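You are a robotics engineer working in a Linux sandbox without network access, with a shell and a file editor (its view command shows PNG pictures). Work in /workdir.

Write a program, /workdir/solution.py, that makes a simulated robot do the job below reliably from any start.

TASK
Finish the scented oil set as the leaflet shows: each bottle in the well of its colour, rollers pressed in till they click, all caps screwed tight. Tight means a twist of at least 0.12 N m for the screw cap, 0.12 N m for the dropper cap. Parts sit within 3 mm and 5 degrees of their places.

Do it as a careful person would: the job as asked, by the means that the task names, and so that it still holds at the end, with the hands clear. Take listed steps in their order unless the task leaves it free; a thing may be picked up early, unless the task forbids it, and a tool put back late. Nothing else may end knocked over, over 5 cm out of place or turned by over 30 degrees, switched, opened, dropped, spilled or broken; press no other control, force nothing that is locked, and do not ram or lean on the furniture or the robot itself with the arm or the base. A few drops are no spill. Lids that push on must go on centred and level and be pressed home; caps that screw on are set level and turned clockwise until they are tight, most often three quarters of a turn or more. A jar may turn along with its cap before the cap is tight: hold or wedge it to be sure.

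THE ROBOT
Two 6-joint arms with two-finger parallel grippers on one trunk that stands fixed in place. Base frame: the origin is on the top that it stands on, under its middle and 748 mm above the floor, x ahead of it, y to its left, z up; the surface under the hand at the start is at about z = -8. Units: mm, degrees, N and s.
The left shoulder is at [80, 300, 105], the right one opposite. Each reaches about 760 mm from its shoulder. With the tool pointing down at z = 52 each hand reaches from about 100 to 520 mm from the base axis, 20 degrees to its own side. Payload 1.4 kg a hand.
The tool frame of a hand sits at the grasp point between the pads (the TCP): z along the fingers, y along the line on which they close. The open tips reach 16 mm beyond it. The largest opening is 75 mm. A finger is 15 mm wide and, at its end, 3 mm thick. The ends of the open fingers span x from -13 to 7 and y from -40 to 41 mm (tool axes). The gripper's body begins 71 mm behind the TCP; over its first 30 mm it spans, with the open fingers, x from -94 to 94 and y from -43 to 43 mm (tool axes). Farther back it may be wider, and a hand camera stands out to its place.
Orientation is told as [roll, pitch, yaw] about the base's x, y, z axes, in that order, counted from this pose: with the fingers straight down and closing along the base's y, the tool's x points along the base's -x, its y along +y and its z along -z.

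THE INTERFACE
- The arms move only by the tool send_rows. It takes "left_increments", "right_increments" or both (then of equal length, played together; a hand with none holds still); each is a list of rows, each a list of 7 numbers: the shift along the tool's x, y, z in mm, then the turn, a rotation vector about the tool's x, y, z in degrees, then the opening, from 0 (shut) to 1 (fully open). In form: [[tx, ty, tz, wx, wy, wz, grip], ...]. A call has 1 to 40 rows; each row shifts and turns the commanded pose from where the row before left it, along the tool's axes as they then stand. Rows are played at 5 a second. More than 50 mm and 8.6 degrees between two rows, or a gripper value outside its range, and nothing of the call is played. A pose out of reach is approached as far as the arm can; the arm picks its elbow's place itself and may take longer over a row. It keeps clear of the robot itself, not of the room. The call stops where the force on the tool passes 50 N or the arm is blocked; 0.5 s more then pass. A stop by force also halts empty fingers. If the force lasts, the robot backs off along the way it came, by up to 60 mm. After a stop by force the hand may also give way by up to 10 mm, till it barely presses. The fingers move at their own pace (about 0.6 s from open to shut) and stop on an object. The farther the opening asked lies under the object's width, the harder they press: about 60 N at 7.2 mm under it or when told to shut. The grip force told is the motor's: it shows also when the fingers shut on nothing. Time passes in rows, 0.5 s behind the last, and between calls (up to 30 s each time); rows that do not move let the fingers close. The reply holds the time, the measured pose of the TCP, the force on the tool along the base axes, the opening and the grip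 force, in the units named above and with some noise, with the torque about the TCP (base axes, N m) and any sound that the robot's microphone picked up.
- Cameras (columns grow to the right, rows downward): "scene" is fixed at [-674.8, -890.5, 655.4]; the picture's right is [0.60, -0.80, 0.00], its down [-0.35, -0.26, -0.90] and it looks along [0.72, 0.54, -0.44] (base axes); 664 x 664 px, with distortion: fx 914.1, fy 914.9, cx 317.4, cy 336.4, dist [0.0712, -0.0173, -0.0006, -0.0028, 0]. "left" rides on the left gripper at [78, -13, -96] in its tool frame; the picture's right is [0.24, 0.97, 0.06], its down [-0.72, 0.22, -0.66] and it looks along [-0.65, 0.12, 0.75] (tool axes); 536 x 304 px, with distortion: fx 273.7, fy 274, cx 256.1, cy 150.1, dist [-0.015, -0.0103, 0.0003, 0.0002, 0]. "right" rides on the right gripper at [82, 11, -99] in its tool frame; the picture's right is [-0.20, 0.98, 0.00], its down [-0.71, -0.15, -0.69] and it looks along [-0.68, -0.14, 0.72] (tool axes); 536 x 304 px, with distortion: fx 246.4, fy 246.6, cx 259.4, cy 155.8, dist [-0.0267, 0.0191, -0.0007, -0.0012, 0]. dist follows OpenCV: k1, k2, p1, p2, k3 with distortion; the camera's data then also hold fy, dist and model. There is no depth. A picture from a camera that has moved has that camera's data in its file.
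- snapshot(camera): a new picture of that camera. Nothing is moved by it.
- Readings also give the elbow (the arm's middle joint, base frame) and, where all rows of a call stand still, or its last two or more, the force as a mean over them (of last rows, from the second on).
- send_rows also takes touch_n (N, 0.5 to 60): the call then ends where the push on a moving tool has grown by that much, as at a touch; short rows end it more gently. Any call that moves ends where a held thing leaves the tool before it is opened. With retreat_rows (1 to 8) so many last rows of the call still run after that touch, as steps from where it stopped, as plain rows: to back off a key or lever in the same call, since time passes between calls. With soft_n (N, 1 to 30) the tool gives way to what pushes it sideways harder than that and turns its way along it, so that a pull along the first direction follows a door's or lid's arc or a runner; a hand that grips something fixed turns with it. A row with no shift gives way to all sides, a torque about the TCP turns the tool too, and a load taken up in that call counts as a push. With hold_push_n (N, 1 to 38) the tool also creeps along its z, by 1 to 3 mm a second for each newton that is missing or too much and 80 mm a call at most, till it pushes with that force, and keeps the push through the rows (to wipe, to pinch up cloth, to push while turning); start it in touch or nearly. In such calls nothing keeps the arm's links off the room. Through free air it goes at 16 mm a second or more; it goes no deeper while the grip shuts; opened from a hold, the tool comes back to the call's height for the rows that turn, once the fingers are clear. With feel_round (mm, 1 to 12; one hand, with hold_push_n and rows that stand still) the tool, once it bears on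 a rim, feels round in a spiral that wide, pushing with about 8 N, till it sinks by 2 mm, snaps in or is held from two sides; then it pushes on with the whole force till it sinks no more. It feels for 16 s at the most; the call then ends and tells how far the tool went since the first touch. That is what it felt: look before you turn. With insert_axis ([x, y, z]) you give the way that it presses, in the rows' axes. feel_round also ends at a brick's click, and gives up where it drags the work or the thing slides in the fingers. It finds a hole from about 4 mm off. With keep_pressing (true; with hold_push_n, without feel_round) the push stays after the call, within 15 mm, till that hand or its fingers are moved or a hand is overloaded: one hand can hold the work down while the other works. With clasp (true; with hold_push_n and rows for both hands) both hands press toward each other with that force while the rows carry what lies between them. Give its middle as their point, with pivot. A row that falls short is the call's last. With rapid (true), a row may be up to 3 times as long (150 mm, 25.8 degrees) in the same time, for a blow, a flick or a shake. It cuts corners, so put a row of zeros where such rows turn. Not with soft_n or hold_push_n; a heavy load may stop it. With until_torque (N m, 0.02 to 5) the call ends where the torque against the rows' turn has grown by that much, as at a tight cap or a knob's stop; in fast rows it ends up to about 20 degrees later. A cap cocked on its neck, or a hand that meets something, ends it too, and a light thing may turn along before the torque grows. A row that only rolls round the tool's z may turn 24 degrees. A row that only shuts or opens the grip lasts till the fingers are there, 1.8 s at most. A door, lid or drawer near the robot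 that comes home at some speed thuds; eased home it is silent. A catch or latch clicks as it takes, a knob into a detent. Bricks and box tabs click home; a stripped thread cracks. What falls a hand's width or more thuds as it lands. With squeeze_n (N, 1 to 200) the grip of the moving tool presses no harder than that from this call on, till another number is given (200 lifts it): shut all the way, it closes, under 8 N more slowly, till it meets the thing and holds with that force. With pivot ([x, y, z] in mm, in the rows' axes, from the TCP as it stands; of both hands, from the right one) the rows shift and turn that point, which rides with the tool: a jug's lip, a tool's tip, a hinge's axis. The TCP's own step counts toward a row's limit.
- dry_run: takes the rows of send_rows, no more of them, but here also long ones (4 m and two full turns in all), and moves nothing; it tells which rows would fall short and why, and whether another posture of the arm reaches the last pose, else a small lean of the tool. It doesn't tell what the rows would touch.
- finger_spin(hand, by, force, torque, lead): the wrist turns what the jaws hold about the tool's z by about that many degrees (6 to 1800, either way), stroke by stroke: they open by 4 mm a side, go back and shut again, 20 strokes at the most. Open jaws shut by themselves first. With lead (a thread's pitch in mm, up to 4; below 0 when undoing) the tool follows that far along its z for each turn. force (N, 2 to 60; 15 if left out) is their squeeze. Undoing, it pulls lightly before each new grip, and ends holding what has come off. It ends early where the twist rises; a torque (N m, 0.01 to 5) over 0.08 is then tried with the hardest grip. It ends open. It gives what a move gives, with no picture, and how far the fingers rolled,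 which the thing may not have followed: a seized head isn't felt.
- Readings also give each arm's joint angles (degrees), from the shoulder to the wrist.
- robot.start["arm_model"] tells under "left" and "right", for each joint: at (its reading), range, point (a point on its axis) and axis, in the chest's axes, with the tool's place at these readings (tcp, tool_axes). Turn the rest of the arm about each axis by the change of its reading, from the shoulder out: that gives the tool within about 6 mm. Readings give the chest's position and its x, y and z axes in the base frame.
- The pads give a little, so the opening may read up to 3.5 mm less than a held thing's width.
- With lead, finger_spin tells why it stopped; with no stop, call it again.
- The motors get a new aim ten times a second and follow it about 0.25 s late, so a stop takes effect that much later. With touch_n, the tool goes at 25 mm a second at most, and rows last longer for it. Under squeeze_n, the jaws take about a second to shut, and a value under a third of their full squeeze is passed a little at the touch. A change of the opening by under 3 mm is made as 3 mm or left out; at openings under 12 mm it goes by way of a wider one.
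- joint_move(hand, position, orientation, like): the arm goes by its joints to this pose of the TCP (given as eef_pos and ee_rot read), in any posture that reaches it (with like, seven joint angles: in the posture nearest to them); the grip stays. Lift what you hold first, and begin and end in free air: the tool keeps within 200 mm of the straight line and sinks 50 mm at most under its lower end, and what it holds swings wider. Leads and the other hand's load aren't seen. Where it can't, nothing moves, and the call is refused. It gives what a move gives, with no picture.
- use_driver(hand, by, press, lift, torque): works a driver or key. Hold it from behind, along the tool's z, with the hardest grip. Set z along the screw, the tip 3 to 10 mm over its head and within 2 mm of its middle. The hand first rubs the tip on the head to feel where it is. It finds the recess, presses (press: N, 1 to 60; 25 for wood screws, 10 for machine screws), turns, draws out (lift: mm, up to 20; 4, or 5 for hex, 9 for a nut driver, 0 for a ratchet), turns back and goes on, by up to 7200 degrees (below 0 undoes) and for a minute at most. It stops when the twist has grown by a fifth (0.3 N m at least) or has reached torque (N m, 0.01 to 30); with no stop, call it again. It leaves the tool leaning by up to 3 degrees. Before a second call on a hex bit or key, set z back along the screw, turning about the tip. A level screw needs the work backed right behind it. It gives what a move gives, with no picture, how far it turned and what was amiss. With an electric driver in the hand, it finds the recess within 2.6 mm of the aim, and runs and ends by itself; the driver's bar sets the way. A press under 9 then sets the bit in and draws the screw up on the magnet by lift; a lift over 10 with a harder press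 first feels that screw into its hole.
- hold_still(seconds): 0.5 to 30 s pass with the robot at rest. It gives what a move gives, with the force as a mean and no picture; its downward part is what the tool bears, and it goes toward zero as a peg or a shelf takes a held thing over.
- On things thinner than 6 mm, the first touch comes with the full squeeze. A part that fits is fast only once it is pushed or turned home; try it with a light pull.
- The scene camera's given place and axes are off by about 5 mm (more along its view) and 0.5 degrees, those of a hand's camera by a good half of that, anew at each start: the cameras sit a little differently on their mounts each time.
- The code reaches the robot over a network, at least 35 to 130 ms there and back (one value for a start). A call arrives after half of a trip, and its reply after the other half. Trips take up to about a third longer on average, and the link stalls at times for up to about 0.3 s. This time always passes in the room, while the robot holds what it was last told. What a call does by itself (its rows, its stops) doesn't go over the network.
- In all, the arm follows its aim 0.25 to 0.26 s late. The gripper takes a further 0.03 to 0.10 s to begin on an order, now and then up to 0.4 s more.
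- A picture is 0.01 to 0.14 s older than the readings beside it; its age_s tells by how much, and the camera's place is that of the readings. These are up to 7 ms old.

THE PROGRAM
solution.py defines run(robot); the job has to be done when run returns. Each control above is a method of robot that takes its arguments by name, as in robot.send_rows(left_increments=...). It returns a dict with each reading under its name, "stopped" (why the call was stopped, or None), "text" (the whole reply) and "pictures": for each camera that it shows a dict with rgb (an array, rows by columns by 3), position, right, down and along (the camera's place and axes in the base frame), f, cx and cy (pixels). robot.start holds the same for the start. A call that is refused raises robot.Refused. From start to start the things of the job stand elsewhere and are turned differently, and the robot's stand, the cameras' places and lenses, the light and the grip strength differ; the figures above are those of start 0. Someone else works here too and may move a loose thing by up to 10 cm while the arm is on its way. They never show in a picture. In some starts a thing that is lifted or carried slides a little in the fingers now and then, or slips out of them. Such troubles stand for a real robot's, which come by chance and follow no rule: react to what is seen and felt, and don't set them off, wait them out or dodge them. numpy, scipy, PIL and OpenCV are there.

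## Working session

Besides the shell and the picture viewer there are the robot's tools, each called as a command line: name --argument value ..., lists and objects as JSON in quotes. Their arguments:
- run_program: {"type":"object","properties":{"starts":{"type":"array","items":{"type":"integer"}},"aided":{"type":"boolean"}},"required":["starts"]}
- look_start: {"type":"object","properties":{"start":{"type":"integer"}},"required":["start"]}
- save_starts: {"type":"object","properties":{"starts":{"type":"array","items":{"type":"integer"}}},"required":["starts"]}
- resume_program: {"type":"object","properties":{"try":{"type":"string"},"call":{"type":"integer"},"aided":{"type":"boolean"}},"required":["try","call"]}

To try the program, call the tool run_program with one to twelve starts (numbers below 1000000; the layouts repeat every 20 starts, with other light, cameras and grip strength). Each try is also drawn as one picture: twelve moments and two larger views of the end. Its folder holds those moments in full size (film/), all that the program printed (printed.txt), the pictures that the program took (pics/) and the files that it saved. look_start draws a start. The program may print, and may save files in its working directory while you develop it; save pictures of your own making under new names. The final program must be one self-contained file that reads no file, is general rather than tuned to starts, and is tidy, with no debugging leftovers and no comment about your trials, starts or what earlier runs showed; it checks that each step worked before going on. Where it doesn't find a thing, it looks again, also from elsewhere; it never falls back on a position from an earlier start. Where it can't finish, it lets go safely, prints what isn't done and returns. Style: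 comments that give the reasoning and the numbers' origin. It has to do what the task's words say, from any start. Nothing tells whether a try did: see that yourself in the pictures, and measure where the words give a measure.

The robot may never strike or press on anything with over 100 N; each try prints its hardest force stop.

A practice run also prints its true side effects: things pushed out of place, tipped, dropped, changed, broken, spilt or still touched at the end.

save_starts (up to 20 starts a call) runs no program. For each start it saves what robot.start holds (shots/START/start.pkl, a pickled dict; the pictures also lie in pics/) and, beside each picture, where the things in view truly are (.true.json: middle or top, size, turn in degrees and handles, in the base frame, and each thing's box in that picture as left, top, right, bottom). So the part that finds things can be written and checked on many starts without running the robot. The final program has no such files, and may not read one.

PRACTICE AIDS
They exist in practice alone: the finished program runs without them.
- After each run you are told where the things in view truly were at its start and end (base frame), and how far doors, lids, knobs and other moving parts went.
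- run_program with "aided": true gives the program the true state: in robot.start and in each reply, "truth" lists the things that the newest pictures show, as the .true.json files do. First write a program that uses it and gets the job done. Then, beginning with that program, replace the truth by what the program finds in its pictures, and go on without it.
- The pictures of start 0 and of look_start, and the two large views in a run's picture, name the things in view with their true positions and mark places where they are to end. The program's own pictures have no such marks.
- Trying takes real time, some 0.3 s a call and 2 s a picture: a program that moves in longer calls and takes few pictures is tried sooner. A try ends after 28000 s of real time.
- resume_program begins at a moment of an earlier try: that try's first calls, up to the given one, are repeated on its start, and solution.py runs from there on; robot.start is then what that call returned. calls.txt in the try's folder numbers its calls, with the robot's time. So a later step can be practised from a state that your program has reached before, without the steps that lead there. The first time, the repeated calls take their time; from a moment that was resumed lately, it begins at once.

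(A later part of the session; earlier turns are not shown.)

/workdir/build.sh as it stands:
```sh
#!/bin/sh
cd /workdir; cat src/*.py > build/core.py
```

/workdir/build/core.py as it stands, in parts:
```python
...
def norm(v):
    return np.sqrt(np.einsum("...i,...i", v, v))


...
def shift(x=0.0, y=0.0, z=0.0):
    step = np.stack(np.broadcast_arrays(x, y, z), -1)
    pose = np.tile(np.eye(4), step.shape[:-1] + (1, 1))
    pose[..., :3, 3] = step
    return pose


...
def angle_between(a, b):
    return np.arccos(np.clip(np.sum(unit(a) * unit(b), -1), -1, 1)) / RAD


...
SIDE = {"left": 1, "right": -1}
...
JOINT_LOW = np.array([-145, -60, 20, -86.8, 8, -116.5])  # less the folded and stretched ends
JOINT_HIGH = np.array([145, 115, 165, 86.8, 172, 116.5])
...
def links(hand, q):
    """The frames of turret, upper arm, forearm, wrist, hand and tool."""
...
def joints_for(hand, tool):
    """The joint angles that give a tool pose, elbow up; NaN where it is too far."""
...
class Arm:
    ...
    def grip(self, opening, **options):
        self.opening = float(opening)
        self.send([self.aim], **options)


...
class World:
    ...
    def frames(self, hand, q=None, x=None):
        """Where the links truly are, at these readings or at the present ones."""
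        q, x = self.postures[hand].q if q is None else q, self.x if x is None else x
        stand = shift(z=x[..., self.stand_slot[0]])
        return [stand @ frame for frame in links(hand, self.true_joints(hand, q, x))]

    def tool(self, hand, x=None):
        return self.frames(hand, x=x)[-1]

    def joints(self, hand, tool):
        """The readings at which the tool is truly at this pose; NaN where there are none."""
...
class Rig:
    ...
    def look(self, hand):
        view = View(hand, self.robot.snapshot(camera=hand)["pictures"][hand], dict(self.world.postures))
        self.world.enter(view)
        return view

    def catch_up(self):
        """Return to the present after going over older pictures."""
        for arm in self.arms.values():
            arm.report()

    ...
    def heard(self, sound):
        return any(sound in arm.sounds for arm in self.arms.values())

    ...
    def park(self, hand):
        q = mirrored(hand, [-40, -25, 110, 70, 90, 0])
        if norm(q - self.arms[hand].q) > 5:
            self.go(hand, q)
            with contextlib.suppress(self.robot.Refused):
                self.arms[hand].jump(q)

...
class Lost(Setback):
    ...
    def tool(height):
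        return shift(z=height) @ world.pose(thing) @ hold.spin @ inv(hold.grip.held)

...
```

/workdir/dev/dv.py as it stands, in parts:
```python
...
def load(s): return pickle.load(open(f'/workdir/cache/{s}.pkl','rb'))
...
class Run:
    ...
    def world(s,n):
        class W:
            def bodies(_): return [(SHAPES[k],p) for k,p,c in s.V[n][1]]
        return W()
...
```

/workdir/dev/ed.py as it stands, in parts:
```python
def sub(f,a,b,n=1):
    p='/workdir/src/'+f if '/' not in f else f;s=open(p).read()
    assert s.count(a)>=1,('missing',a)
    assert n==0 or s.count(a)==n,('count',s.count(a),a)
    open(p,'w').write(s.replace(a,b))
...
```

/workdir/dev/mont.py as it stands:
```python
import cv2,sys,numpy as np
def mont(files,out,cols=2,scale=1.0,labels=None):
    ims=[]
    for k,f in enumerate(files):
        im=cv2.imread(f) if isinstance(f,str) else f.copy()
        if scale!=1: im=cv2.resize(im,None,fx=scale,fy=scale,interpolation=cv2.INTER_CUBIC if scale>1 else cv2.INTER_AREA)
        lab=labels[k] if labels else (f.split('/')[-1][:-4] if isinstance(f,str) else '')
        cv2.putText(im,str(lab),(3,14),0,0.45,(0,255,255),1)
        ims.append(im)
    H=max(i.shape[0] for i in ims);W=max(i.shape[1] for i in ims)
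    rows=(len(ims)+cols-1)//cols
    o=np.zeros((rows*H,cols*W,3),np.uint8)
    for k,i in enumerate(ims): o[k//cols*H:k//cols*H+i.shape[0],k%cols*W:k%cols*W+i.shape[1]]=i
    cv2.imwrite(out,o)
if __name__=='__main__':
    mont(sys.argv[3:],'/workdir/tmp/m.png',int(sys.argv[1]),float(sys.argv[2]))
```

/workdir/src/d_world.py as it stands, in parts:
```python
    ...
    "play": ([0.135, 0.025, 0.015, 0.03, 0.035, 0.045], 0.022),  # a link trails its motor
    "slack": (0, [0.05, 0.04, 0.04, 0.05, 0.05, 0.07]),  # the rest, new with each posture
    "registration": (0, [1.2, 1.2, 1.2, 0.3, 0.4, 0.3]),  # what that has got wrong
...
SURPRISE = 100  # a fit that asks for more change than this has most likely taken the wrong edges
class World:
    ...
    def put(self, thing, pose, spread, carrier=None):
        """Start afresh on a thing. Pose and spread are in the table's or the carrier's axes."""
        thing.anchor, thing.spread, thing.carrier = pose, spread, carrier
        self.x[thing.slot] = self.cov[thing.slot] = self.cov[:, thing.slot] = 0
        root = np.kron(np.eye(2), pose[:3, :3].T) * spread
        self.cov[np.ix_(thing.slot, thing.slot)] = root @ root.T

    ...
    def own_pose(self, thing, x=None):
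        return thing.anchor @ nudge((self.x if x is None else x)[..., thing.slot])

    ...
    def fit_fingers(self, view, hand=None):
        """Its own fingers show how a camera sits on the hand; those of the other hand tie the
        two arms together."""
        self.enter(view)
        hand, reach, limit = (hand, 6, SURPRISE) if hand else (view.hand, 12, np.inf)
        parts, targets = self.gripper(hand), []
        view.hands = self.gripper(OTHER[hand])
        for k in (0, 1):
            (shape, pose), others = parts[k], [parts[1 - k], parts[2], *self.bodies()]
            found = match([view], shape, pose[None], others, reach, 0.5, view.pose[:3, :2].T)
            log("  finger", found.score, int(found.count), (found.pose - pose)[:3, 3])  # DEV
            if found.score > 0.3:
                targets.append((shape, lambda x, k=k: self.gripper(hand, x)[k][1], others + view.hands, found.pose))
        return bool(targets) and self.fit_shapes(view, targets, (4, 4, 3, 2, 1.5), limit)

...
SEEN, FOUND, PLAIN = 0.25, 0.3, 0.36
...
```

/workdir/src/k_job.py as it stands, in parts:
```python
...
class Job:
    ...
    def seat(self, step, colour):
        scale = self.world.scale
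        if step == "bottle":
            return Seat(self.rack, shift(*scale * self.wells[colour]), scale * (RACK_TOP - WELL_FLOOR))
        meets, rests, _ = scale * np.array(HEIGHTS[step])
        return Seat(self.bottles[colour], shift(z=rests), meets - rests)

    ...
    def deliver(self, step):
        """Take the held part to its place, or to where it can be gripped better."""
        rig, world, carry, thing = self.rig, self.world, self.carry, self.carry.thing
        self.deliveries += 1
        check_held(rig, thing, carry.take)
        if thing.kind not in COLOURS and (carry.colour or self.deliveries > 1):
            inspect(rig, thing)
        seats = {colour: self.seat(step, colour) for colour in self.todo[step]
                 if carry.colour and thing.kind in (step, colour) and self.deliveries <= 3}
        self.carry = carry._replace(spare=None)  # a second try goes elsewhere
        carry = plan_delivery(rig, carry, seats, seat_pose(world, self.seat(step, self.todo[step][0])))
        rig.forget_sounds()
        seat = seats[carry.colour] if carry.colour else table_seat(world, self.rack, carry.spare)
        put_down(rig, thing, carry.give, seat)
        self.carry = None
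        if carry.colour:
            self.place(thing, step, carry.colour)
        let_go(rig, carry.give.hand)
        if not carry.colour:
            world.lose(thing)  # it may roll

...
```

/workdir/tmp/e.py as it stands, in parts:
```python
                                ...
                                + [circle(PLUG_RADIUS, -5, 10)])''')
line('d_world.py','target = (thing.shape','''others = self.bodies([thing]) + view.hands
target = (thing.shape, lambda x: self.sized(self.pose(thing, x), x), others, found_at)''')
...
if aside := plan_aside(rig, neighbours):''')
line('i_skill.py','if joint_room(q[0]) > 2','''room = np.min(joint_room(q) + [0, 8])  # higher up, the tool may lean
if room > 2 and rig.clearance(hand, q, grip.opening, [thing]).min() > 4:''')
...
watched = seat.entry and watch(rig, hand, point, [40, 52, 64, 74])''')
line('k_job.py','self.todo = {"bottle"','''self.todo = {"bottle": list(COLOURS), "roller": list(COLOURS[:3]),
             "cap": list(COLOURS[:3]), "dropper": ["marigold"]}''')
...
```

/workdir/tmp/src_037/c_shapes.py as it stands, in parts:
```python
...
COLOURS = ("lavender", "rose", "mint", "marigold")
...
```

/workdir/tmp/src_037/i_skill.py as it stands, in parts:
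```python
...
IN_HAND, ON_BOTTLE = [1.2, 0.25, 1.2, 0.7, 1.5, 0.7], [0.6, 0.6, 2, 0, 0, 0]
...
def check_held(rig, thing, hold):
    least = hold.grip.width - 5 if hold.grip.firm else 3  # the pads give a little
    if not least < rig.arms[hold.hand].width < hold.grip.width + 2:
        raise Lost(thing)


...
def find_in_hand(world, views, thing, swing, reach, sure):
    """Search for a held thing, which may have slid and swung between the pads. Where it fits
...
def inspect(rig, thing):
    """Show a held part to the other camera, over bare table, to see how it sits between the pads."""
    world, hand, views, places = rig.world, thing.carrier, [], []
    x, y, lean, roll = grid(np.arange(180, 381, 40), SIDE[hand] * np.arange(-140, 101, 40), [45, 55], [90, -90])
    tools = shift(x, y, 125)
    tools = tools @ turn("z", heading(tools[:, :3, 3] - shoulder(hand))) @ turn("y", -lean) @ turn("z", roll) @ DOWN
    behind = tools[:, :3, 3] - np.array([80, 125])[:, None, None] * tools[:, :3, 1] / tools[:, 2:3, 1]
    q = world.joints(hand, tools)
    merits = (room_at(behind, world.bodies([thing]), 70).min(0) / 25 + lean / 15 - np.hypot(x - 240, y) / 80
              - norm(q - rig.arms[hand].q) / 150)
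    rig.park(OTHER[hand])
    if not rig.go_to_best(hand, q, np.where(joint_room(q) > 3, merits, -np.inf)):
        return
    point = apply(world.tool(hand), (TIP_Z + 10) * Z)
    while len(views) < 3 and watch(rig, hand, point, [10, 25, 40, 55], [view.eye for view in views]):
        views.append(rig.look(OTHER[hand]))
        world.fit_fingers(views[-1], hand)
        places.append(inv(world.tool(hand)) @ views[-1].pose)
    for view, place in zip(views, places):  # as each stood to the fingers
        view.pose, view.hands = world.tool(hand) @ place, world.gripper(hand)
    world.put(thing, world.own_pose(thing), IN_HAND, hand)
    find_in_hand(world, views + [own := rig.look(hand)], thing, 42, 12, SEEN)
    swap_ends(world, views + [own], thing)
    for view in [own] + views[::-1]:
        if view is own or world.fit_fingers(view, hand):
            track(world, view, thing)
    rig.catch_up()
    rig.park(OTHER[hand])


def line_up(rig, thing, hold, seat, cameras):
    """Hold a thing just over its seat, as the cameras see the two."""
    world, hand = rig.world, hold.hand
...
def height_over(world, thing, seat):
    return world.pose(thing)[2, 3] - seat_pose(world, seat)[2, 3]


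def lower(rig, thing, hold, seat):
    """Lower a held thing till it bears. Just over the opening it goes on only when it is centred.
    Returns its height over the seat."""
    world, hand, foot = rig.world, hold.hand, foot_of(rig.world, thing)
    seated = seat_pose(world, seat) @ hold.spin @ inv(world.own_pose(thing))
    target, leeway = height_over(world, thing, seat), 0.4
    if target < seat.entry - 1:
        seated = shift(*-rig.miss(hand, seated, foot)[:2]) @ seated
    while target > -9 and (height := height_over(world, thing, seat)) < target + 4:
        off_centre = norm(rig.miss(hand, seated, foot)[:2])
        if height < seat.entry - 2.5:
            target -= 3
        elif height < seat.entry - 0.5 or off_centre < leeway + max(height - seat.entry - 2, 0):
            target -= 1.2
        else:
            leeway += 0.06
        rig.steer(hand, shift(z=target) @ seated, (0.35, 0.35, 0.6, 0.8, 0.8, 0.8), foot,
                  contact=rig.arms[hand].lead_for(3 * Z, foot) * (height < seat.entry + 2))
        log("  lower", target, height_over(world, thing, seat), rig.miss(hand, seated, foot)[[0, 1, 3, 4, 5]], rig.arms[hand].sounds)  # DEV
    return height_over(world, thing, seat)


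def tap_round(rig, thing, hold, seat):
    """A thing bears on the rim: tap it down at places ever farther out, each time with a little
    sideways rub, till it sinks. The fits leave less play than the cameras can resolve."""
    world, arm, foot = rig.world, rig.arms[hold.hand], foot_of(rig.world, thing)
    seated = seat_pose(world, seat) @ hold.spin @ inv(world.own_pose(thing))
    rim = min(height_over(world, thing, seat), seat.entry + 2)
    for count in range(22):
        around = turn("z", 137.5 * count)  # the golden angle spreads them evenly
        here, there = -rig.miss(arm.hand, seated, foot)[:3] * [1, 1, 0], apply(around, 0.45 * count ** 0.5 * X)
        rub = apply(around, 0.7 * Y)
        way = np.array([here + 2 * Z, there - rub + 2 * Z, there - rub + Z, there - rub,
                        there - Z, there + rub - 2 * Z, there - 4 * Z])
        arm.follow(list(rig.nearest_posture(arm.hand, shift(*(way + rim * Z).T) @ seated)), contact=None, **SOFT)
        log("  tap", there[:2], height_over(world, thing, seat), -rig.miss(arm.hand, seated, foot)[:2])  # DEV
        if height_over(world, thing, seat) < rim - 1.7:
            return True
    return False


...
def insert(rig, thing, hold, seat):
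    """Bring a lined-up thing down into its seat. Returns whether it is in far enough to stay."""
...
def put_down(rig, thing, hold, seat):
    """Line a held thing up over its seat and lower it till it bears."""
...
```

```bash
cd /workdir && python3 - <<'EOF'
import sys;sys.path.insert(0,'dev')
from ed import *
sub('d_world.py','"slack": (0, [0.05, 0.04, 0.04, 0.05, 0.05, 0.07])','"slack": (0, [0.06, 0.05, 0.05, 0.07, 0.07, 0.09])')
sub('d_world.py','(hand, 6, SURPRISE) if hand','(hand, 3, SURPRISE) if hand')
f='i_skill.py'
sub(f,'''    least = hold.grip.width - 5 if hold.grip.firm else 3  # the pads give a little
    if not least < rig.arms[hold.hand].width < hold.grip.width + 2:
''','''    """The pads give a little. A grip that isn't firm may have caught any part of the thing."""
    least, most = (hold.grip.width - 5, hold.grip.width + 2) if hold.grip.firm else (3, hold.grip.opening - 1)
    if not least < rig.arms[hold.hand].width < most:
''')
sub(f,'''    while target > -9 and (height := height_over(world, thing, seat)) < target + 4:
''','''    while target > -9 and (height := height_over(world, thing, seat)) < target + 4 and not rig.heard("snap"):
''')
sub(f,'''rig.arms[hand].sounds)  # DEV
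    return height_over(world, thing, seat)
''','''rig.arms[hand].sounds)  # DEV
    return 0 if rig.heard("snap") else height_over(world, thing, seat)
''')
sub(f,'''    Returns its height over the seat."""
    world, hand, foot''','''    Returns its height over the seat. A roller with an easy fit may snap home already now."""
    world, hand, foot''')
sub(f,"        if height_over(world, thing, seat) < rim - 1.7:","        if height_over(world, thing, seat) < rim - 1.7 or rig.heard(\"snap\"):")
sub(f,'''to see how it sits between the pads."""
''','''to see how it sits between the pads.
    Returns whether that is clear enough to put it in."""
''')
sub(f,'''-np.inf)):
        return
    point = apply''','''-np.inf)):
        return True
    point = apply''')
sub(f,'''    world.put(thing, world.own_pose(thing), IN_HAND, hand)
    find_in_hand(world, views + [own := rig.look(hand)], thing, 42, 12, SEEN)
''','''    world.put(thing, expected := world.own_pose(thing), IN_HAND, hand)
    score = find_in_hand(world, views + [own := rig.look(hand)], thing, 42, 12, SEEN)
    swung = angle_between(expected[:3, 2], world.own_pose(thing)[:3, 2])
''')
sub(f,'''    rig.catch_up()
    rig.park(OTHER[hand])


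def line_up''','''    rig.catch_up()
    rig.park(OTHER[hand])
    return score > FOUND or swung < 20


def line_up''')
f='k_job.py'
sub(f,'''        if thing.kind not in COLOURS and (carry.colour or self.deliveries > 1):
            inspect(rig, thing)
''','''        if thing.kind not in COLOURS and (carry.colour or self.deliveries > 1) and not inspect(rig, thing):
            carry = carry._replace(colour=None)
''')
sub(f,'''        put_down(rig, thing, carry.give, seat)
        self.carry = None
''','''        try:
            put_down(rig, thing, carry.give, seat)
        except Setback:
            if not (carry.colour and rig.heard("snap")):  # else it would take its bottle along
                raise
        self.carry = None
''')
EOF
cat src/h_plan.py
```

```text
# ----------------------------------------------------------------------------------------
# Choosing grips. The small parts lie on their sides and have to end upright. The hand
# takes them leaning one way and sets them down leaning the other way.
# ----------------------------------------------------------------------------------------
# held: the thing's pose in the tool's axes. A grip that isn't firm only serves to get it into the open.
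Grip = collections.namedtuple("Grip", "held width opening liking firm")
Hold = collections.namedtuple("Hold", "merit hand grip spin")  # spin: about the thing's axis
Carry = collections.namedtuple("Carry", "merit take give thing colour spare")
GOOD_ENOUGH = 7.5  # the merit of a carry with some mm of room and some degrees for the joints
# Where a thing is gripped: height on its axis, how much lower the tips reach when they
# come from above, how far past the axis when they come from the side, and the radius there.
# The first place is the best; the others are for things that are hard to get at.
GRIP_PLACES = {"roller": [(3.9, 2.7, 5.2, ROLLER_RADIUS), (3.9, 1, 2.5, ROLLER_RADIUS), (-6, -1.5, 4, PLUG_RADIUS)],
               "cap": [(19, 7, 8, CAP_RADIUS), (26, 3, 3, CAP_RADIUS), (5, 3, 3, CAP_RADIUS)],
               "dropper": [(9, 4.5, 8.5, COLLAR_RADIUS), (9, 2, 3, COLLAR_RADIUS), (36, 4, 6, BULB_RADIUS)],
               **dict.fromkeys(COLOURS, [(46, 8, 8, SMALL_BOTTLE.half), (52, 5, 4, SMALL_BOTTLE.half),
                                         (65, 4, 4, NECK_RADIUS + 1)]),
               "marigold": [(49, 8, 10, BIG_BOTTLE.half), (55, 5, 4, BIG_BOTTLE.half), (69, 4, 4, NECK_RADIUS + 1)]}
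RISE = 50  # mm that the hand comes straight down, and goes straight up again
LEANS = [0, 15, 30, 40, 46, 52, 58, 64, 72, 90, 105, 120, 135, 180]


def side_grip(kind, scale, lean, slack, place=0):
    """The pads on opposite sides, with the thing's top leaning toward the camera."""
    height, lower, bite, radius = np.multiply(GRIP_PLACES[kind][place], scale)
    sine, cosine = np.sin(lean * RAD), np.cos(lean * RAD)
    past = (bite - TIP_HALF) * sine + TIP_HALF * (1 - abs(cosine)) * np.sign(sine)
    if kind == "roller" and 46 < lean < 80 and not place:  # else the slanted edges would bear on the neck
        height += 11 * np.tan((lean - 46) * RAD)
    held = shift(*TIP_MIDDLE) @ turn("y", 180 - lean) @ shift(past, 0, lower * cosine - height)
    liking = slack / 4 - abs(lean) / 40 * (kind in COLOURS) - 1.5 * place
    return Grip(held, 2 * radius, 2 * radius + slack, liking, place <= (kind in COLOURS))


def cross_grip(kind, scale, yaw, lean):
    """The pads on the two ends, or askew across the thing, for one that lies against a wall."""
    _, _, bite, radius = np.multiply(GRIP_PLACES[kind][0], scale)
    corners = scale * SHAPES[kind].bounds.corners
    if kind == "dropper":  # by its collar, where that stands out over the bulb
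        corners, bite = scale * SHAPES[kind].solids[0].corners, -radius / 2
    held = turn("z", yaw) @ turn("x", 90) @ shift(z=-scale * MIDDLE[kind])
    across = apply(held, corners)[:, 1]
    centred = shift(1, np.ptp(across) / 2 - across.max(), lean / 12 - bite)
    held = shift(*TIP_MIDDLE) @ turn("y", -lean) @ centred @ held
    return Grip(held, np.ptp(across), np.ptp(across) + 7, -1.0 * (yaw % 180 > 0), False)


def all_grips(kind, scale):
    leans = sorted({sign * lean for lean in LEANS for sign in (1, -1)})[1:]
    grips = [side_grip(kind, scale, lean, slack) for lean in leans for slack in (11, 5)]
    grips += [side_grip(kind, scale, lean, 7, place) for lean in range(-160, 181, 20) for place in (1, 2)]
    if kind not in COLOURS:
        grips += [cross_grip(kind, scale, end + yaw, lean) for end in (0, 180) for lean in (0, 20, 35)
                  for yaw in ((0,) if kind == "dropper" else (0, -25, 25, -50, 50))]
    return {(hand, index): grip for hand in SIDE for index, grip in enumerate(grips)}


def from_above_table(rig, hand, grip, tools):
    """Which poses of the tool have the jaws about level and the whole hand over the table."""
    balls = carried(tools, rig.hand_balls(hand, grip.opening))
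    return (np.abs(tools[:, 2, 1]) < 0.4) & (tools[:, 2, 2] < -0.2) & ((balls[..., 2] - balls[..., 3]).min(1) > 0.3)


def holds(rig, thing, pose, grips, rise=RISE):
    """For each hand's grips, the best way to hold a thing at a pose and to lift it from there.
    The merit counts room for the hand and for the joints, jaws that close level, and the view."""
    world, best, aim = rig.world, {}, apply(pose, GRIP_PLACES[thing.kind][0][0] * Z)
    spins = QUARTERS if thing.kind in COLOURS else turn("z", np.arange(0, 360, 10))
    bodies, heights = world.bodies([thing]), shift(z=[0, 10, rise / 2, rise])[:, None]
    for (hand, index), grip in grips.items():
        tools = pose @ spins @ inv(grip.held)
        if not (usable := from_above_table(rig, hand, grip, tools)).any():
            continue
        tools = heights @ tools
        q = world.joints(hand, tools)
        room = np.minimum(joint_room(q[:2]).min(0), joint_room(q[2:]).min(0) + 8)
        if not (usable := usable & (room > 1)).any():
            continue
        tools, q = tools[:, usable], q[:, usable]
        gaps = rig.clearance(hand, q.reshape(-1, 6), grip.opening, [thing], table=-4).reshape(4, -1).min(0)
        if gaps.max() <= 0.8:
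            continue
        # The other camera tells most if it can look along the line on which the jaws close.
        facing = np.abs(tools[0, :, :3, 1] @ unit(shoulder(OTHER[hand]) - pose[:3, 3])) * (pose[2, 2] > 0.9)
        blind = hidden(aim, (tools[2] @ world.mount(hand))[:, :3, 3], bodies)
        merits = (2 * np.log(np.clip(gaps, 0.8, 9)) - 99 * (gaps <= 0.8)
                  + np.minimum(room[usable], 16) / 8 - np.abs(q[0, :, 4] - 90) / 90
                  - 8 * np.abs(tools[0, :, 2, 1]) + facing - 2 * blind)
        best[hand, index] = Hold(merits.max() + rig.whim(), hand, grip, spins[usable][merits.argmax()])
    return best


def best_grips(rig, found, pose):
    """The best grips of some holds, of those that also suit a thing that rests like this."""
    ranked = sorted(found.items(), key=lambda item: -item[1].merit - item[1].grip.liking)
    return dict([(key, hold.grip) for key, hold in ranked
                 if from_above_table(rig, hold.hand, hold.grip, pose @ QUARTERS @ inv(hold.grip.held)).any()][:24])


def best_carry(first, second):
    """The best grip that serves at two poses: its merit and its two holds, or None."""
    pairs = [(min(a.merit, b.merit) + (a.merit + b.merit) / 4 + a.grip.liking, a, b)
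             for key, a in first.items() if (b := second.get(key))]
    return max(pairs, key=lambda pair: pair[0], default=None)


def open_rests(world, thing, axes):
    """Sets of poses in which a thing may be put down: upright if its foot is wide, lying, or else
    with these axes, from which it will find its own rest."""
    choices = [np.eye(4)] * (thing.kind not in ("roller", "dropper")) + [turn("y", 90), axes]
    rests = np.array([set_down(thing.kind, choice, np.arange(0, 360, 30)) for choice in choices])
    rests[..., :3, 3] *= world.scale
    return list(rests)


def spare_places(rig, thing, rests, goal, *legs):
    """Poses on open table where a thing can be put down for a new grip, the likeliest first: near
    its goal, and in easy reach for the grips that bring it there and for those that take it on."""
    world = rig.world
    places = np.stack(grid(np.arange(140, 501, 36), np.arange(-576, 577, 36), [0]), 1)
    room = np.minimum(room_at(places + 10 * Z, world.bodies([thing]), 90), on_map(world.table, places) - 50)
    place, rest = grid(np.nonzero(room > (72 if thing.kind == "dropper" else 42))[0], range(len(rests)))
    poses, places = shift(*places[place].T) @ rests[rest], places[place]
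    merits = room[place] / 30 - norm(places - goal[:3, 3]) / 400 - (places[:, 0] < 170)
    merits += rig.random.random(len(poses))
    for grips, weight in zip(legs, (3, 1)):
        best = np.full(len(poses), -40.0)
        for (hand, _), grip in grips.items():
            to_tools = QUARTERS @ inv(grip.held)
            for to_tool in to_tools[from_above_table(rig, hand, grip, shift(z=8) @ rests[0] @ to_tools)]:
                best = np.maximum(best, joint_room(world.joints(hand, poses @ to_tool)))
        merits += np.minimum(best, 16) / 8 + 2 * weight * (best > 2)
    return poses[np.argsort(-merits)[:16]]


def holds_on(rig, thing):
    return holds(rig, thing, rig.world.pose(thing), all_grips(thing.kind, rig.world.scale))


def plans_via_spare(rig, thing, here, there, goal):
    """Carries from the holds here to spare places, judged also by how it goes on from those to
    the holds there, if it is to go on."""
    world, plans = rig.world, []
    tipping = {key: grip for key, grip in all_grips(thing.kind, world.scale).items()
               if grip.firm and -0.72 < grip.held[2, 2] < -0.5}  # from lying to upright
    *proper, as_it_is = open_rests(world, thing, world.pose(thing))
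    for rests in (*proper, as_it_is):
        if plans and rests is as_it_is or not (bring := best_grips(rig, here, rests[0])):
            continue
        fetch = best_grips(rig, there or {}, rests[0]) or tipping
        for pose in spare_places(rig, thing, rests, goal, bring, fetch):
            between = holds(rig, thing, pose, bring | fetch)
            if first := best_carry(here, between):
                second = first if there is None else best_carry(between, there)
                onward = second[0] if second else len(between.keys() & fetch.keys()) / 4 - 20
                plans.append(Carry(min(first[0], onward) - 2, *first[1:], thing, None, pose))
                if plans[-1].merit > GOOD_ENOUGH:
                    return plans
    return plans


def plan_aside(rig, things):
    """A carry that takes the first of these things that can be gripped out of the way, or None."""
    for thing in things:
        if plans := plans_via_spare(rig, thing, holds_on(rig, thing), None, rig.world.pose(thing)):
            return max(plans, key=lambda plan: plan.merit)
    return None


def plan_carry(rig, options, seats, loose):
    """The best carry, out of pairs of a thing and a colour's seat. Where no grip serves at both
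    ends, the thing goes to a spare place; where there is no grip at all, its neighbour does."""
    world, here, there, plans = rig.world, {}, {}, []
    for thing, colour in options:
        if thing not in here:
            here[thing] = holds_on(rig, thing)
        if colour not in there:
            firm = {key: grip for key, grip in all_grips(thing.kind, world.scale).items() if grip.firm}
            there[colour] = holds(rig, thing, seat_pose(world, seats[colour]), firm, seats[colour].entry + 25)
        if direct := best_carry(here[thing], there[colour]):
            plans.append(Carry(*direct, thing, colour, None))
    if not any(plan.merit > GOOD_ENOUGH for plan in plans):
        thing, colour = max(options, key=lambda option: (len(here[option[0]]), len(there[option[1]])))
        plans += plans_via_spare(rig, thing, here[thing], there[colour], seat_pose(world, seats[colour]))
    if not plans:
        distances = {other: min(norm(world.middle(other) - world.middle(stuck)) for stuck in here)
                     for other in loose if other not in here and other.anchor is not None}
        neighbours = [other for other in sorted(distances, key=distances.get) if distances[other] < 110]
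        if aside := plan_aside(rig, neighbours):
            return aside
        raise NoWay(f"no grip on the {options[0][0].kind}")
    best = max(plans, key=lambda plan: plan.merit)
    log("plan", best.thing.kind, world.middle(best.thing).round(), best.merit, best.take.hand, "lean", round(np.arctan2(best[1].grip.held[0, 2], -best[1].grip.held[2, 2]) / RAD), "slack", round(best[1].grip.opening - best[1].grip.width), "w", round(best[1].grip.width), best[1].merit, best[2].merit, len(plans), best.colour or best.spare[:2, 3].round())  # DEV
    return best


def plan_delivery(rig, carry, seats, goal):
    """Where a held thing can go with the grip that it truly has: the best of the seats, or else
    the first spare place that will do. Returns the carry to there."""
    world, thing = rig.world, carry.thing
    grips = {(thing.carrier, 0): carry.take.grip._replace(held=world.own_pose(thing))}
    plans = [carry._replace(give=hold, colour=colour) for colour, seat in seats.items()
             for hold in holds(rig, thing, seat_pose(world, seat), grips, seat.entry + 25).values()]
    if plans:
        log("deliver", [(plan.colour, round(plan.give.merit)) for plan in plans])  # DEV
        return max(plans, key=lambda plan: plan.give.merit)
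    spare = [] if carry.spare is None else [carry.spare]
    spare += [pose for rests in open_rests(world, thing, DOWN @ world.own_pose(thing))
              for pose in spare_places(rig, thing, rests, goal, grips)]
    for drop, pose in itertools.product((0, 3, 8), spare):  # the fingers may stand out beyond it
        for hold in holds(rig, thing, shift(z=drop) @ pose, grips).values():
            log("deliver", drop, pose[:2, 3].round())  # DEV
            return carry._replace(give=hold, colour=None, spare=pose)
    raise NoWay(f"nowhere to put the {thing.kind}")
```

```bash
cd /workdir && ./build.sh && cat > tmp/qj.py <<'EOF'
import sys;sys.path[:0]=['/workdir/build','/workdir/dev']
from dv import *
w=pickle.load(open('tmp/cal_build_037_start52.pkl','rb'))
rng=np.random.default_rng(0)
for h in SIDE:
    q=rng.uniform(JOINT_LOW,JOINT_HIGH,(4000,6));T=w.frames(h,q)[-1];ok=(T[:,2,3]>0)&(T[:,2,3]<300)&(T[:,0,3]>100)&(T[:,2,2]<0)
    q,T=q[ok],T[ok];t=time.time();b=w.joints(h,T);print(len(q),time.time()-t,np.isnan(b[:,0]).mean(),np.nanpercentile(norm(b-q),[50,90,99,100]))
    print(q[np.isnan(b[:,0])][:12].round(0))
    print(np.nanmean(norm(joints_for(h,links(h,q)[-1])-q)>1))
t=time.time();print(w.joints(h,T[0])-q[0],time.time()-t,w.joints(h,shift(2000)),w.joints(h,T[:4].reshape(2,2,4,4)).shape)
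t=time.time();[w.tool(h) for _ in range(100)];print((time.time()-t)/100)
EOF
python3 tmp/qj.py
```

```text
432 0.015608549118041992 0.0 [  0.     0.     0.   300.03]
[]
0.0023148148148148147
506 0.0152587890625 0.0 [0.   0.   0.   3.02]
[]
0.0
[ 0.  0. -0.  0.  0.  0.] 0.006278276443481445 [ 9.67   nan   nan   nan 88.43 -9.44] (2, 2, 6)
0.0005745792388916016
```

```bash
cd /workdir && cat dev/use dev/final dev/go.py dev/sm dev/sb && dev/use && cat solution.py && cp -r src tmp/src_038 && df -h /workdir | tail -1
```

```text
#!/bin/sh
# use [CK [UNTIL]]
cd /workdir; ./build.sh; cp tmp/s_full.py solution.py
[ -n "$1" ] && sed -i "s|^CK=None|CK='$1.pkl'|" solution.py
[ -n "$2" ] && sed -i "s|^UNTIL=None|UNTIL='$2'|" solution.py
exit 0
#!/usr/bin/env python3
"""Builds the self-contained solution.py (or the given path)."""
import glob,re,sys
parts=[]
for f in sorted(glob.glob('/workdir/src/*.py')):
    s=open(f).read().replace("        if self.rack is None:  # DEV\n    ","")
    parts.append('\n'.join(l for l in s.split('\n') if not l.endswith('# DEV')).strip('\n'))
s='\n\n\n'.join(parts)+'\n';assert not re.search(r'DEV|(?<![.\w])log\(|checkpoint|\.surprise',s)
compile(s,'s','exec');open((sys.argv+['/workdir/solution.py'])[1],'w').write(s);print(len(s.split('\n')),'lines, longest',max(map(len,s.split('\n'))))
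"""Dev wrapper: recording, log file, checkpoints."""
import sys;sys.path[:0]=['/workdir/build','/workdir/dev']
from dv import *
import core
def begin(robot,ck=None):
    r=robot if isinstance(robot,Replay) else Rec(robot);t0=time.time();live=isinstance(r,Rec)
    f=open('log.txt' if live else '/workdir/tmp/log.txt','w')
    if live: shutil.copy('/workdir/build/core.py','core_used.txt')
    def log(*a): print(r.n,*[round(float(x),2) if isinstance(x,(float,np.floating)) else x for x in a],file=f,flush=True)
    def checkpoint(obj,label=''):
        log('CHECKPOINT',label,'real',round(time.time()-t0),'cpu',round(time.process_time()))
        if live: pickle.dump(obj,open(f'ck{r.n}.pkl','wb'))
    core.log,core.checkpoint=log,checkpoint
    if ck is None: return r
    job=pickle.load(open(ck,'rb'));rig=job.rig if hasattr(job,'rig') else job
    rig.robot=r
    for a in rig.arms.values():
        a.robot=r
        for k,v in dict(barred=[np.full(6,999.)],at_work=False,free_droop=a.droop).items(): a.__dict__.setdefault(k,v)
        if not hasattr(a,'lead_cov'): a.aim_known=True;a.friction=FRICTION.copy();a.lead_cov=np.diag([.09]*6+[.0016]*6);a.sounds=''
    rig.__dict__.setdefault('setbacks',0);rig.__dict__.setdefault('vain',collections.defaultdict(list));job.__dict__.setdefault('carry',None)
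    for t in rig.world.things: t.__dict__.setdefault('spread',ON_TABLE)
    if live: open('from.txt','w').write(ck)
    return r,job
_look=Rig.look
def look(s,hand):
    v=_look(s,hand);v.n=s.robot.n;flush(s);s.__dict__['_v']=None;PEND[:]=[v,s.world];return v
PEND=[]
def flush(s=None):
    pass
def save_view(w,v):
    if os.path.exists('rec.pkl'):
        with open('views.pkl','ab') as f: pickle.dump((v.n,{k:x for k,x in v.__dict__.items() if k not in('rgb','edge_maps','tints')},[(t.kind,w.sized(w.pose(t)),t.carrier) for t in w.known()]),f)
_enter=World.enter
def enter(w,v):
    _enter(w,v)
    if hasattr(v,'n'): save_view(w,v)
def look(s,hand):
    v=_look(s,hand);v.n=s.robot.n;save_view(s.world,v);return v
Rig.look=look;World.enter=enter
#!/usr/bin/env python3
"""sm RUN [from to]: one-line story of a run"""
import sys,re,glob
for d in sorted(glob.glob('/workdir/runs/'+sys.argv[1]+('' if 'start' in sys.argv[1] else '_*'))):
    a,b=(int(x) for x in (sys.argv[2:]+['0','99999'][len(sys.argv)-2:]));o=[];taps=0;last=None
    for l in open(d+'/log.txt'):
        w=re.sub(r'[\[\]]',' ',l).split()
        if not w or not w[0].isdigit() or len(w)<2 or not a<=int(w[0])<=b: continue
        s=None
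        if w[1]=='tap': taps+=1
        if w[1]=='plan': s=f"{w[2][:3]}>{w[17][:3] if len(w)==18 else 'spare'} {w[7][0]}{w[9]} m{float(w[6]):.0f}"
        if w[1]=='down' and taps: s=f'taps{taps}';taps=0
        if w[1]=='SETBACK': s='!'+' '.join(x for x in w[2:9] if x not in('the','arm','was','it','for'))+(f' taps{taps}' if taps else '');taps=0
        if w[1]=='measure': s=f'h{float(w[4]):.1f}'
        if s and s!=last: o.append(s if s[0] in 'ht' else w[0]+':'+s)
        last=s or last
    print(d.split('/')[-1],' '.join(o))
#!/usr/bin/env python3
"""sb RUN: only setbacks, taps, odd heights"""
import sys,subprocess,re
for l in subprocess.run(['/workdir/dev/sm',*sys.argv[1:]],capture_output=True,text=True).stdout.splitlines():
    n,*r=re.split(r' (?=\d+:)',l);print(n,*[x for x in r if '!' in x or re.search(r'taps\d\d|h[2-9]|h1\.[3-9]',x)])
import sys;sys.path[:0]=['/workdir/build','/workdir/dev']
from go import *
CK=None
UNTIL=None
def run(robot):
    t=time.time();core.print=lambda *a:core.log('PRINT',*a)
    if CK: r,job=begin(robot,'/workdir/runs/'+CK)
    else: r=begin(robot);job=Job(r)
    job.troubles=(Setback,);ck,lg,S=core.checkpoint,core.log,[]
    def checkpoint(o,l):
        ck(o,l)
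        if r.n>2300 or len(S)>6 or sum('was found' in s or 'no grip' in s for s in S) or UNTIL and UNTIL in l: raise End('cut')
    def log(*a):
        lg(*a)
        if a[0]=='SETBACK': S.append(str(a[1]))
    core.checkpoint,core.log=checkpoint,log
    try: job.work()
    except (Setback,End) as e: print(e)
    ck(job,'END');print({k:v for k,v in job.todo.items() if v},round(time.time()-t))
/dev/vda        252G   11G   71G  13% /
```

run_program --starts '[72,67,63,61,78,64,75,70]' --aided true

```text
start 72: the program ran to its end; ended at 1675 s after 974 calls; force stops 0; side effects: none; picture: runs/038_start72/film.png
truly, at the start (base frame, mm): lavender oil bottle middle [429.0, 569.0, 31.0], turned -168.0 degrees; rose oil bottle middle [366.0, 604.0, 31.0], turned -21.0 degrees; mint oil bottle middle [428.0, 250.0, 31.0], turned 161.0 degrees; marigold oil bottle middle [331.0, 443.0, 33.0], turned 168.0 degrees; roller insert middle [80.0, -21.0, 3.0], turned 115.0 degrees; screw cap middle [301.0, 16.0, 7.0], turned 171.0 degrees; screw cap middle [271.0, -174.0, 7.0], turned 36.0 degrees; screw cap middle [383.0, 197.0, 7.0], turned -42.0 degrees; dropper cap middle [286.0, 85.0, 8.0], turned 128.0 degrees; lavender jar middle [638.0, -215.0, 64.0], turned -123.0 degrees; mint jar middle [619.0, -106.0, 65.0], turned -81.0 degrees
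truly, at the end (base frame, mm): lavender oil bottle middle [282.0, 394.0, 38.0], turned -177.0 degrees; rose oil bottle middle [285.0, 331.0, 38.0], turned 3.0 degrees; mint oil bottle middle [288.0, 267.0, 38.0], turned -178.0 degrees; marigold oil bottle middle [290.0, 202.0, 40.0], turned -177.0 degrees; roller insert middle [80.0, -21.0, 3.0], turned 115.0 degrees; screw cap middle [301.0, 16.0, 7.0], turned 171.0 degrees; roller insert middle [285.0, 331.0, 77.0], turned 128.0 degrees; screw cap middle [271.0, -174.0, 7.0], turned 36.0 degrees; roller insert middle [282.0, 394.0, 77.0], turned 157.0 degrees; screw cap middle [383.0, 197.0, 7.0], turned -42.0 degrees; dropper cap middle [286.0, 85.0, 8.0], turned 128.0 degrees; copper helmet middle [282.0, -788.0, 25.0], turned -87.0 degrees; leaflet middle [609.0, 373.0, 131.0], turned -86.0 degrees; copper column middle [383.0, -776.0, 28.0], turned -110.0 degrees
cut
{'roller': ['mint'], 'cap': ['lavender', 'rose', 'mint'], 'dropper': ['marigold']} 1424

start 67: the program ran to its end; ended at 2428 s after 1493 calls; force stops 0; side effects: none; picture: runs/038_start67/film.png
truly, at the start (base frame, mm): lavender oil bottle middle [201.0, 226.0, 24.0], turned 56.0 degrees; rose oil bottle middle [234.0, 368.0, 24.0], turned 57.0 degrees; mint oil bottle middle [372.0, 203.0, 24.0], turned -36.0 degrees; marigold oil bottle middle [77.0, 425.0, 25.0], turned -99.0 degrees; screw cap middle [153.0, 161.0, 2.0], turned -25.0 degrees; roller insert middle [226.0, -253.0, -1.0], turned 71.0 degrees; screw cap middle [258.0, -5.0, 2.0], turned -134.0 degrees; roller insert middle [428.0, 65.0, -1.0], turned -92.0 degrees; screw cap middle [471.0, -238.0, 2.0], turned -82.0 degrees; dropper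 cap middle [132.0, 90.0, 3.0], turned -158.0 degrees; leaflet middle [623.0, 119.0, 131.0], turned -78.0 degrees; lavender jar middle [673.0, -317.0, 53.0], turned -35.0 degrees; mint jar middle [754.0, -205.0, 68.0], turned -59.0 degrees; camomile jar middle [550.0, 680.0, 68.0], turned -52.0 degrees
truly, at the end (base frame, mm): lavender oil bottle middle [277.0, 242.0, 29.0], turned -170.0 degrees; rose oil bottle middle [287.0, 186.0, 29.0], turned 98.0 degrees; mint oil bottle middle [297.0, 130.0, 29.0], turned 7.0 degrees; marigold oil bottle middle [307.0, 74.0, 31.0], turned -82.0 degrees; screw cap middle [277.0, 242.0, 64.0], turned -88.0 degrees; screw cap middle [287.0, 186.0, 64.0], turned -16.0 degrees; screw cap middle [297.0, 130.0, 64.0], turned 48.0 degrees; dropper cap middle [307.0, 74.0, 52.0], turned -15.0 degrees
{} 2134

start 63: the program ran to its end; ended at 2393 s after 1494 calls; force stops 0; side effects: none; picture: runs/038_start63/film.png
truly, at the start (base frame, mm): lavender oil bottle middle [404.0, 75.0, 30.0], turned -34.0 degrees; rose oil bottle middle [507.0, 371.0, 30.0], turned -45.0 degrees; mint oil bottle middle [284.0, 151.0, 30.0], turned -83.0 degrees; marigold oil bottle middle [195.0, 109.0, 32.0], turned -91.0 degrees; roller insert middle [431.0, -180.0, 4.0], turned 157.0 degrees; screw cap middle [422.0, -70.0, 8.0], turned 125.0 degrees; roller insert middle [513.0, 9.0, 4.0], turned 23.0 degrees; screw cap middle [233.0, -187.0, 8.0], turned 167.0 degrees; roller insert middle [252.0, 108.0, 4.0], turned -117.0 degrees; screw cap middle [232.0, 46.0, 8.0], turned -107.0 degrees; dropper cap middle [337.0, -124.0, 9.0], turned 139.0 degrees; mint jar middle [686.0, -288.0, 68.0], turned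 -154.0 degrees; lavender jar middle [642.0, -456.0, 60.0], turned -39.0 degrees; leaflet middle [649.0, 26.0, 128.0], turned -89.0 degrees; camomile jar middle [668.0, 591.0, 68.0], turned -59.0 degrees
truly, at the end (base frame, mm): lavender oil bottle middle [345.0, 212.0, 36.0], turned -6.0 degrees; rose oil bottle middle [342.0, 154.0, 36.0], turned -5.0 degrees; mint oil bottle middle [340.0, 96.0, 36.0], turned -92.0 degrees; marigold oil bottle middle [337.0, 37.0, 38.0], turned -95.0 degrees; screw cap middle [342.0, 154.0, 72.0], turned 59.0 degrees; screw cap middle [345.0, 212.0, 72.0], turned 80.0 degrees; screw cap middle [340.0, 96.0, 72.0], turned -14.0 degrees; dropper cap middle [337.0, 37.0, 59.0], turned 74.0 degrees; lavender jar middle [642.0, -456.0, 60.0], turned -39.0 degrees
{} 2067

start 61: the program ran to its end; ended at 2819 s after 1610 calls; force stops 0; side effects: none; picture: runs/038_start61/film.png
truly, at the start (base frame, mm): lavender oil bottle middle [395.0, 20.0, 26.0], turned -30.0 degrees; rose oil bottle middle [107.0, 36.0, 26.0], turned -64.0 degrees; mint oil bottle middle [203.0, 186.0, 26.0], turned 46.0 degrees; marigold oil bottle middle [219.0, 346.0, 28.0], turned 151.0 degrees; roller insert middle [298.0, -158.0, -1.0], turned 56.0 degrees; screw cap middle [25.0, -171.0, 3.0], turned -101.0 degrees; roller insert middle [153.0, 35.0, -1.0], turned 47.0 degrees; screw cap middle [270.0, -230.0, 3.0], turned 60.0 degrees; roller insert middle [384.0, -262.0, 0.0], turned -154.0 degrees; screw cap middle [403.0, -78.0, 3.0], turned 57.0 degrees; mint jar middle [650.0, -415.0, 62.0], turned -107.0 degrees; leaflet middle [581.0, -50.0, 133.0], turned -98.0 degrees; camomile jar middle [681.0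, 474.0, 62.0], turned -30.0 degrees; lavender jar middle [676.0, -553.0, 54.0], turned -94.0 degrees
truly, at the end (base frame, mm): lavender oil bottle middle [319.0, 105.0, 32.0], turned -5.0 degrees; rose oil bottle middle [316.0, 44.0, 32.0], turned -5.0 degrees; mint oil bottle middle [313.0, -17.0, 32.0], turned 85.0 degrees; marigold oil bottle middle [311.0, -78.0, 34.0], turned 85.0 degrees; screw cap middle [313.0, -17.0, 71.0], turned -99.0 degrees; screw cap middle [316.0, 44.0, 71.0], turned -3.0 degrees; screw cap middle [319.0, 105.0, 71.0], turned -40.0 degrees; dropper cap middle [311.0, -78.0, 57.0], turned -83.0 degrees
{} 2472

start 78: the program ran to its end; ended at 2431 s after 1485 calls; force stops 0; side effects: none; picture: runs/038_start78/film.png
truly, at the start (base frame, mm): lavender oil bottle middle [375.0, 255.0, 32.0], turned -158.0 degrees; rose oil bottle middle [437.0, 406.0, 32.0], turned 129.0 degrees; mint oil bottle middle [268.0, 321.0, 32.0], turned 51.0 degrees; marigold oil bottle middle [378.0, 95.0, 34.0], turned 86.0 degrees; roller insert middle [438.0, 180.0, 3.0], turned 102.0 degrees; screw cap middle [189.0, -263.0, 7.0], turned -16.0 degrees; roller insert middle [375.0, 212.0, 3.0], turned -110.0 degrees; screw cap middle [202.0, -62.0, 7.0], turned -67.0 degrees; roller insert middle [17.0, -139.0, 3.0], turned 49.0 degrees; screw cap middle [190.0, 70.0, 7.0], turned 79.0 degrees; dropper cap middle [382.0, 18.0, 9.0], turned -36.0 degrees; mint jar middle [601.0, -281.0, 69.0], turned -117.0 degrees; leaflet middle [573.0, 123.0, 125.0], turned -98.0 degrees; lavender jar middle [598.0, -420.0, 57.0], turned -106.0 degrees
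truly, at the end (base frame, mm): lavender oil bottle middle [309.0, 248.0, 38.0], turned -101.0 degrees; rose oil bottle middle [299.0, 184.0, 38.0], turned 169.0 degrees; mint oil bottle middle [289.0, 120.0, 38.0], turned 79.0 degrees; marigold oil bottle middle [279.0, 56.0, 40.0], turned 80.0 degrees; screw cap middle [299.0, 184.0, 79.0], turned 125.0 degrees; screw cap middle [309.0, 248.0, 79.0], turned 117.0 degrees; screw cap middle [289.0, 120.0, 79.0], turned 70.0 degrees; dropper cap middle [279.0, 56.0, 65.0], turned 74.0 degrees; lavender jar middle [598.0, -420.0, 57.0], turned -106.0 degrees; mint jar middle [601.0, -281.0, 69.0], turned -117.0 degrees
{} 2112

start 64: the program crashed; ended at 543 s after 336 calls; force stops 0; side effects: none; picture: runs/038_start64/film.png
truly, at the start (base frame, mm): rose oil bottle middle [342.0, 124.0, 31.0], turned 13.0 degrees; mint oil bottle middle [158.0, -18.0, 31.0], turned -41.0 degrees; marigold oil bottle middle [252.0, 286.0, 33.0], turned -78.0 degrees; roller insert middle [239.0, -41.0, 4.0], turned 31.0 degrees; screw cap middle [401.0, -280.0, 8.0], turned 154.0 degrees; screw cap middle [344.0, -206.0, 8.0], turned -59.0 degrees; roller insert middle [424.0, -212.0, 4.0], turned -165.0 degrees; screw cap middle [433.0, -144.0, 8.0], turned 144.0 degrees; dropper cap middle [401.0, -470.0, 9.0], turned -157.0 degrees; leaflet middle [598.0, -114.0, 119.0], turned -103.0 degrees; mint jar middle [630.0, -487.0, 72.0], turned -48.0 degrees; camomile jar middle [693.0, 372.0, 72.0], turned -21.0 degrees; lavender jar middle [574.0, -637.0, 63.0], turned -45.0 degrees
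truly, at the end (base frame, mm): lavender oil bottle middle [302.0, 35.0, 37.0], turned 88.0 degrees; rose oil bottle middle [300.0, -26.0, 37.0], turned -3.0 degrees; mint oil bottle middle [297.0, -87.0, 37.0], turned -92.0 degrees; marigold oil bottle middle [252.0, 286.0, 33.0], turned -78.0 degrees; screw cap middle [401.0, -280.0, 8.0], turned 154.0 degrees; screw cap middle [344.0, -206.0, 8.0], turned -59.0 degrees; roller insert middle [424.0, -212.0, 4.0], turned -165.0 degrees; screw cap middle [433.0, -144.0, 8.0], turned 144.0 degrees; dropper cap middle [401.0, -470.0, 9.0], turned -157.0 degrees
Traceback (most recent call last):
  File "solution.py", line 17, in run
    try: job.work()
         ~~~~~~~~^^
  File "/workdir/build/core.py", line 2880, in work
    self.persist(self.advance)
    ~~~~~~~~~~~~^^^^^^^^^^^^^^
  File "/workdir/build/core.py", line 2869, in persist
    if attempt():
       ~~~~~~~^^
  File "/workdir/build/core.py", line 2859, in advance
    self.take(step)
    ~~~~~~~~~^^^^^^
  File "/workdir/build/core.py", line 2738, in take
    pick_up(rig, self.carry.thing, self.carry.take)
    ~~~~~~~^^^^^^^^^^^^^^^^^^^^^^^^^^^^^^^^^^^^^^^^
  File "/workdir/build/core.py", line 2258, in pick_up
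    approach(rig, thing, hold, loose=True)
    ~~~~~~~~^^^^^^^^^^^^^^^^^^^^^^^^^^^^^^
  File "/workdir/build/core.py", line 2233, in approach
    elif not still_there(world, view, thing):
             ~~~~~~~~~~~^^^^^^^^^^^^^^^^^^^^
  File "/workdir/build/core.py", line 2203, in still_there
    score = track(world, view, thing)
  File "/workdir/build/core.py", line 1820, in track
    found = match([view], thing.shape, poses, world.bodies([thing]), reach, 0.5, view.pose[:3, :2].T)
  File "/workdir/build/core.py", line 1028, in match
    steps = step * np.arange(-round(reach / step), round(reach / step) + 1)
                              ~~~~~^^^^^^^^^^^^^^
ValueError: cannot convert float NaN to integer

start 75: the program ran to its end; ended at 2227 s after 1416 calls; force stops 0; side effects: none; picture: runs/038_start75/film.png
truly, at the start (base frame, mm): lavender oil bottle middle [149.0, 155.0, 25.0], turned -148.0 degrees; rose oil bottle middle [359.0, 175.0, 25.0], turned -146.0 degrees; mint oil bottle middle [300.0, 163.0, 25.0], turned -120.0 degrees; marigold oil bottle middle [81.0, 138.0, 27.0], turned -155.0 degrees; roller insert middle [230.0, -328.0, 0.0], turned 32.0 degrees; screw cap middle [355.0, -231.0, 4.0], turned -47.0 degrees; roller insert middle [512.0, -325.0, 0.0], turned 58.0 degrees; screw cap middle [383.0, -86.0, 4.0], turned 48.0 degrees; roller insert middle [226.0, -233.0, 0.0], turned 104.0 degrees; screw cap middle [362.0, -350.0, 4.0], turned -134.0 degrees; dropper cap middle [217.0, -122.0, 5.0], turned -49.0 degrees; leaflet middle [587.0, 123.0, 122.0], turned -76.0 degrees; mint jar middle [705.0, -320.0, 72.0], turned -109.0 degrees; camomile jar middle [554.0, 578.0, 72.0], turned -118.0 degrees; lavender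 jar middle [751.0, -488.0, 59.0], turned -118.0 degrees
truly, at the end (base frame, mm): lavender oil bottle middle [297.0, 84.0, 31.0], turned -171.0 degrees; rose oil bottle middle [308.0, 29.0, 31.0], turned -171.0 degrees; mint oil bottle middle [319.0, -26.0, 31.0], turned -82.0 degrees; marigold oil bottle middle [330.0, -81.0, 33.0], turned -81.0 degrees; screw cap middle [297.0, 84.0, 66.0], turned -77.0 degrees; screw cap middle [319.0, -26.0, 66.0], turned -77.0 degrees; screw cap middle [308.0, 29.0, 66.0], turned -73.0 degrees; dropper cap middle [330.0, -81.0, 54.0], turned -55.0 degrees; camomile jar middle [554.0, 578.0, 72.0], turned -118.0 degrees
{} 2011

start 70: the program ran to its end; ended at 2465 s after 1566 calls; force stops 0; side effects: none; picture: runs/038_start70/film.png
truly, at the start (base frame, mm): lavender oil bottle middle [255.0, 235.0, 27.0], turned 10.0 degrees; rose oil bottle middle [319.0, 339.0, 27.0], turned 52.0 degrees; mint oil bottle middle [399.0, 252.0, 27.0], turned 139.0 degrees; marigold oil bottle middle [455.0, 400.0, 28.0], turned -13.0 degrees; roller insert middle [247.0, -318.0, 1.0], turned 64.0 degrees; screw cap middle [283.0, -129.0, 5.0], turned -19.0 degrees; roller insert middle [273.0, -78.0, 1.0], turned -137.0 degrees; screw cap middle [206.0, 87.0, 5.0], turned -159.0 degrees; roller insert middle [224.0, -81.0, 1.0], turned 156.0 degrees; screw cap middle [453.0, -19.0, 5.0], turned -117.0 degrees; dropper cap middle [427.0, -319.0, 6.0], turned -45.0 degrees; leaflet middle [618.0, 139.0, 131.0], turned -86.0 degrees; lavender jar middle [618.0, -433.0, 57.0], turned -55.0 degrees; mint jar middle [703.0, -341.0, 68.0], turned -145.0 degrees; camomile jar middle [672.0, 576.0, 68.0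], turned -111.0 degrees
truly, at the end (base frame, mm): lavender oil bottle middle [313.0, 189.0, 32.0], turned -4.0 degrees; rose oil bottle middle [312.0, 132.0, 32.0], turned 86.0 degrees; mint oil bottle middle [312.0, 76.0, 32.0], turned 176.0 degrees; marigold oil bottle middle [311.0, 19.0, 34.0], turned -3.0 degrees; screw cap middle [312.0, 76.0, 68.0], turned 32.0 degrees; screw cap middle [313.0, 189.0, 68.0], turned -100.0 degrees; screw cap middle [312.0, 132.0, 68.0], turned 6.0 degrees; dropper cap middle [311.0, 19.0, 55.0], turned 28.0 degrees; lavender jar middle [618.0, -433.0, 57.0], turned -55.0 degrees
{} 2242
```

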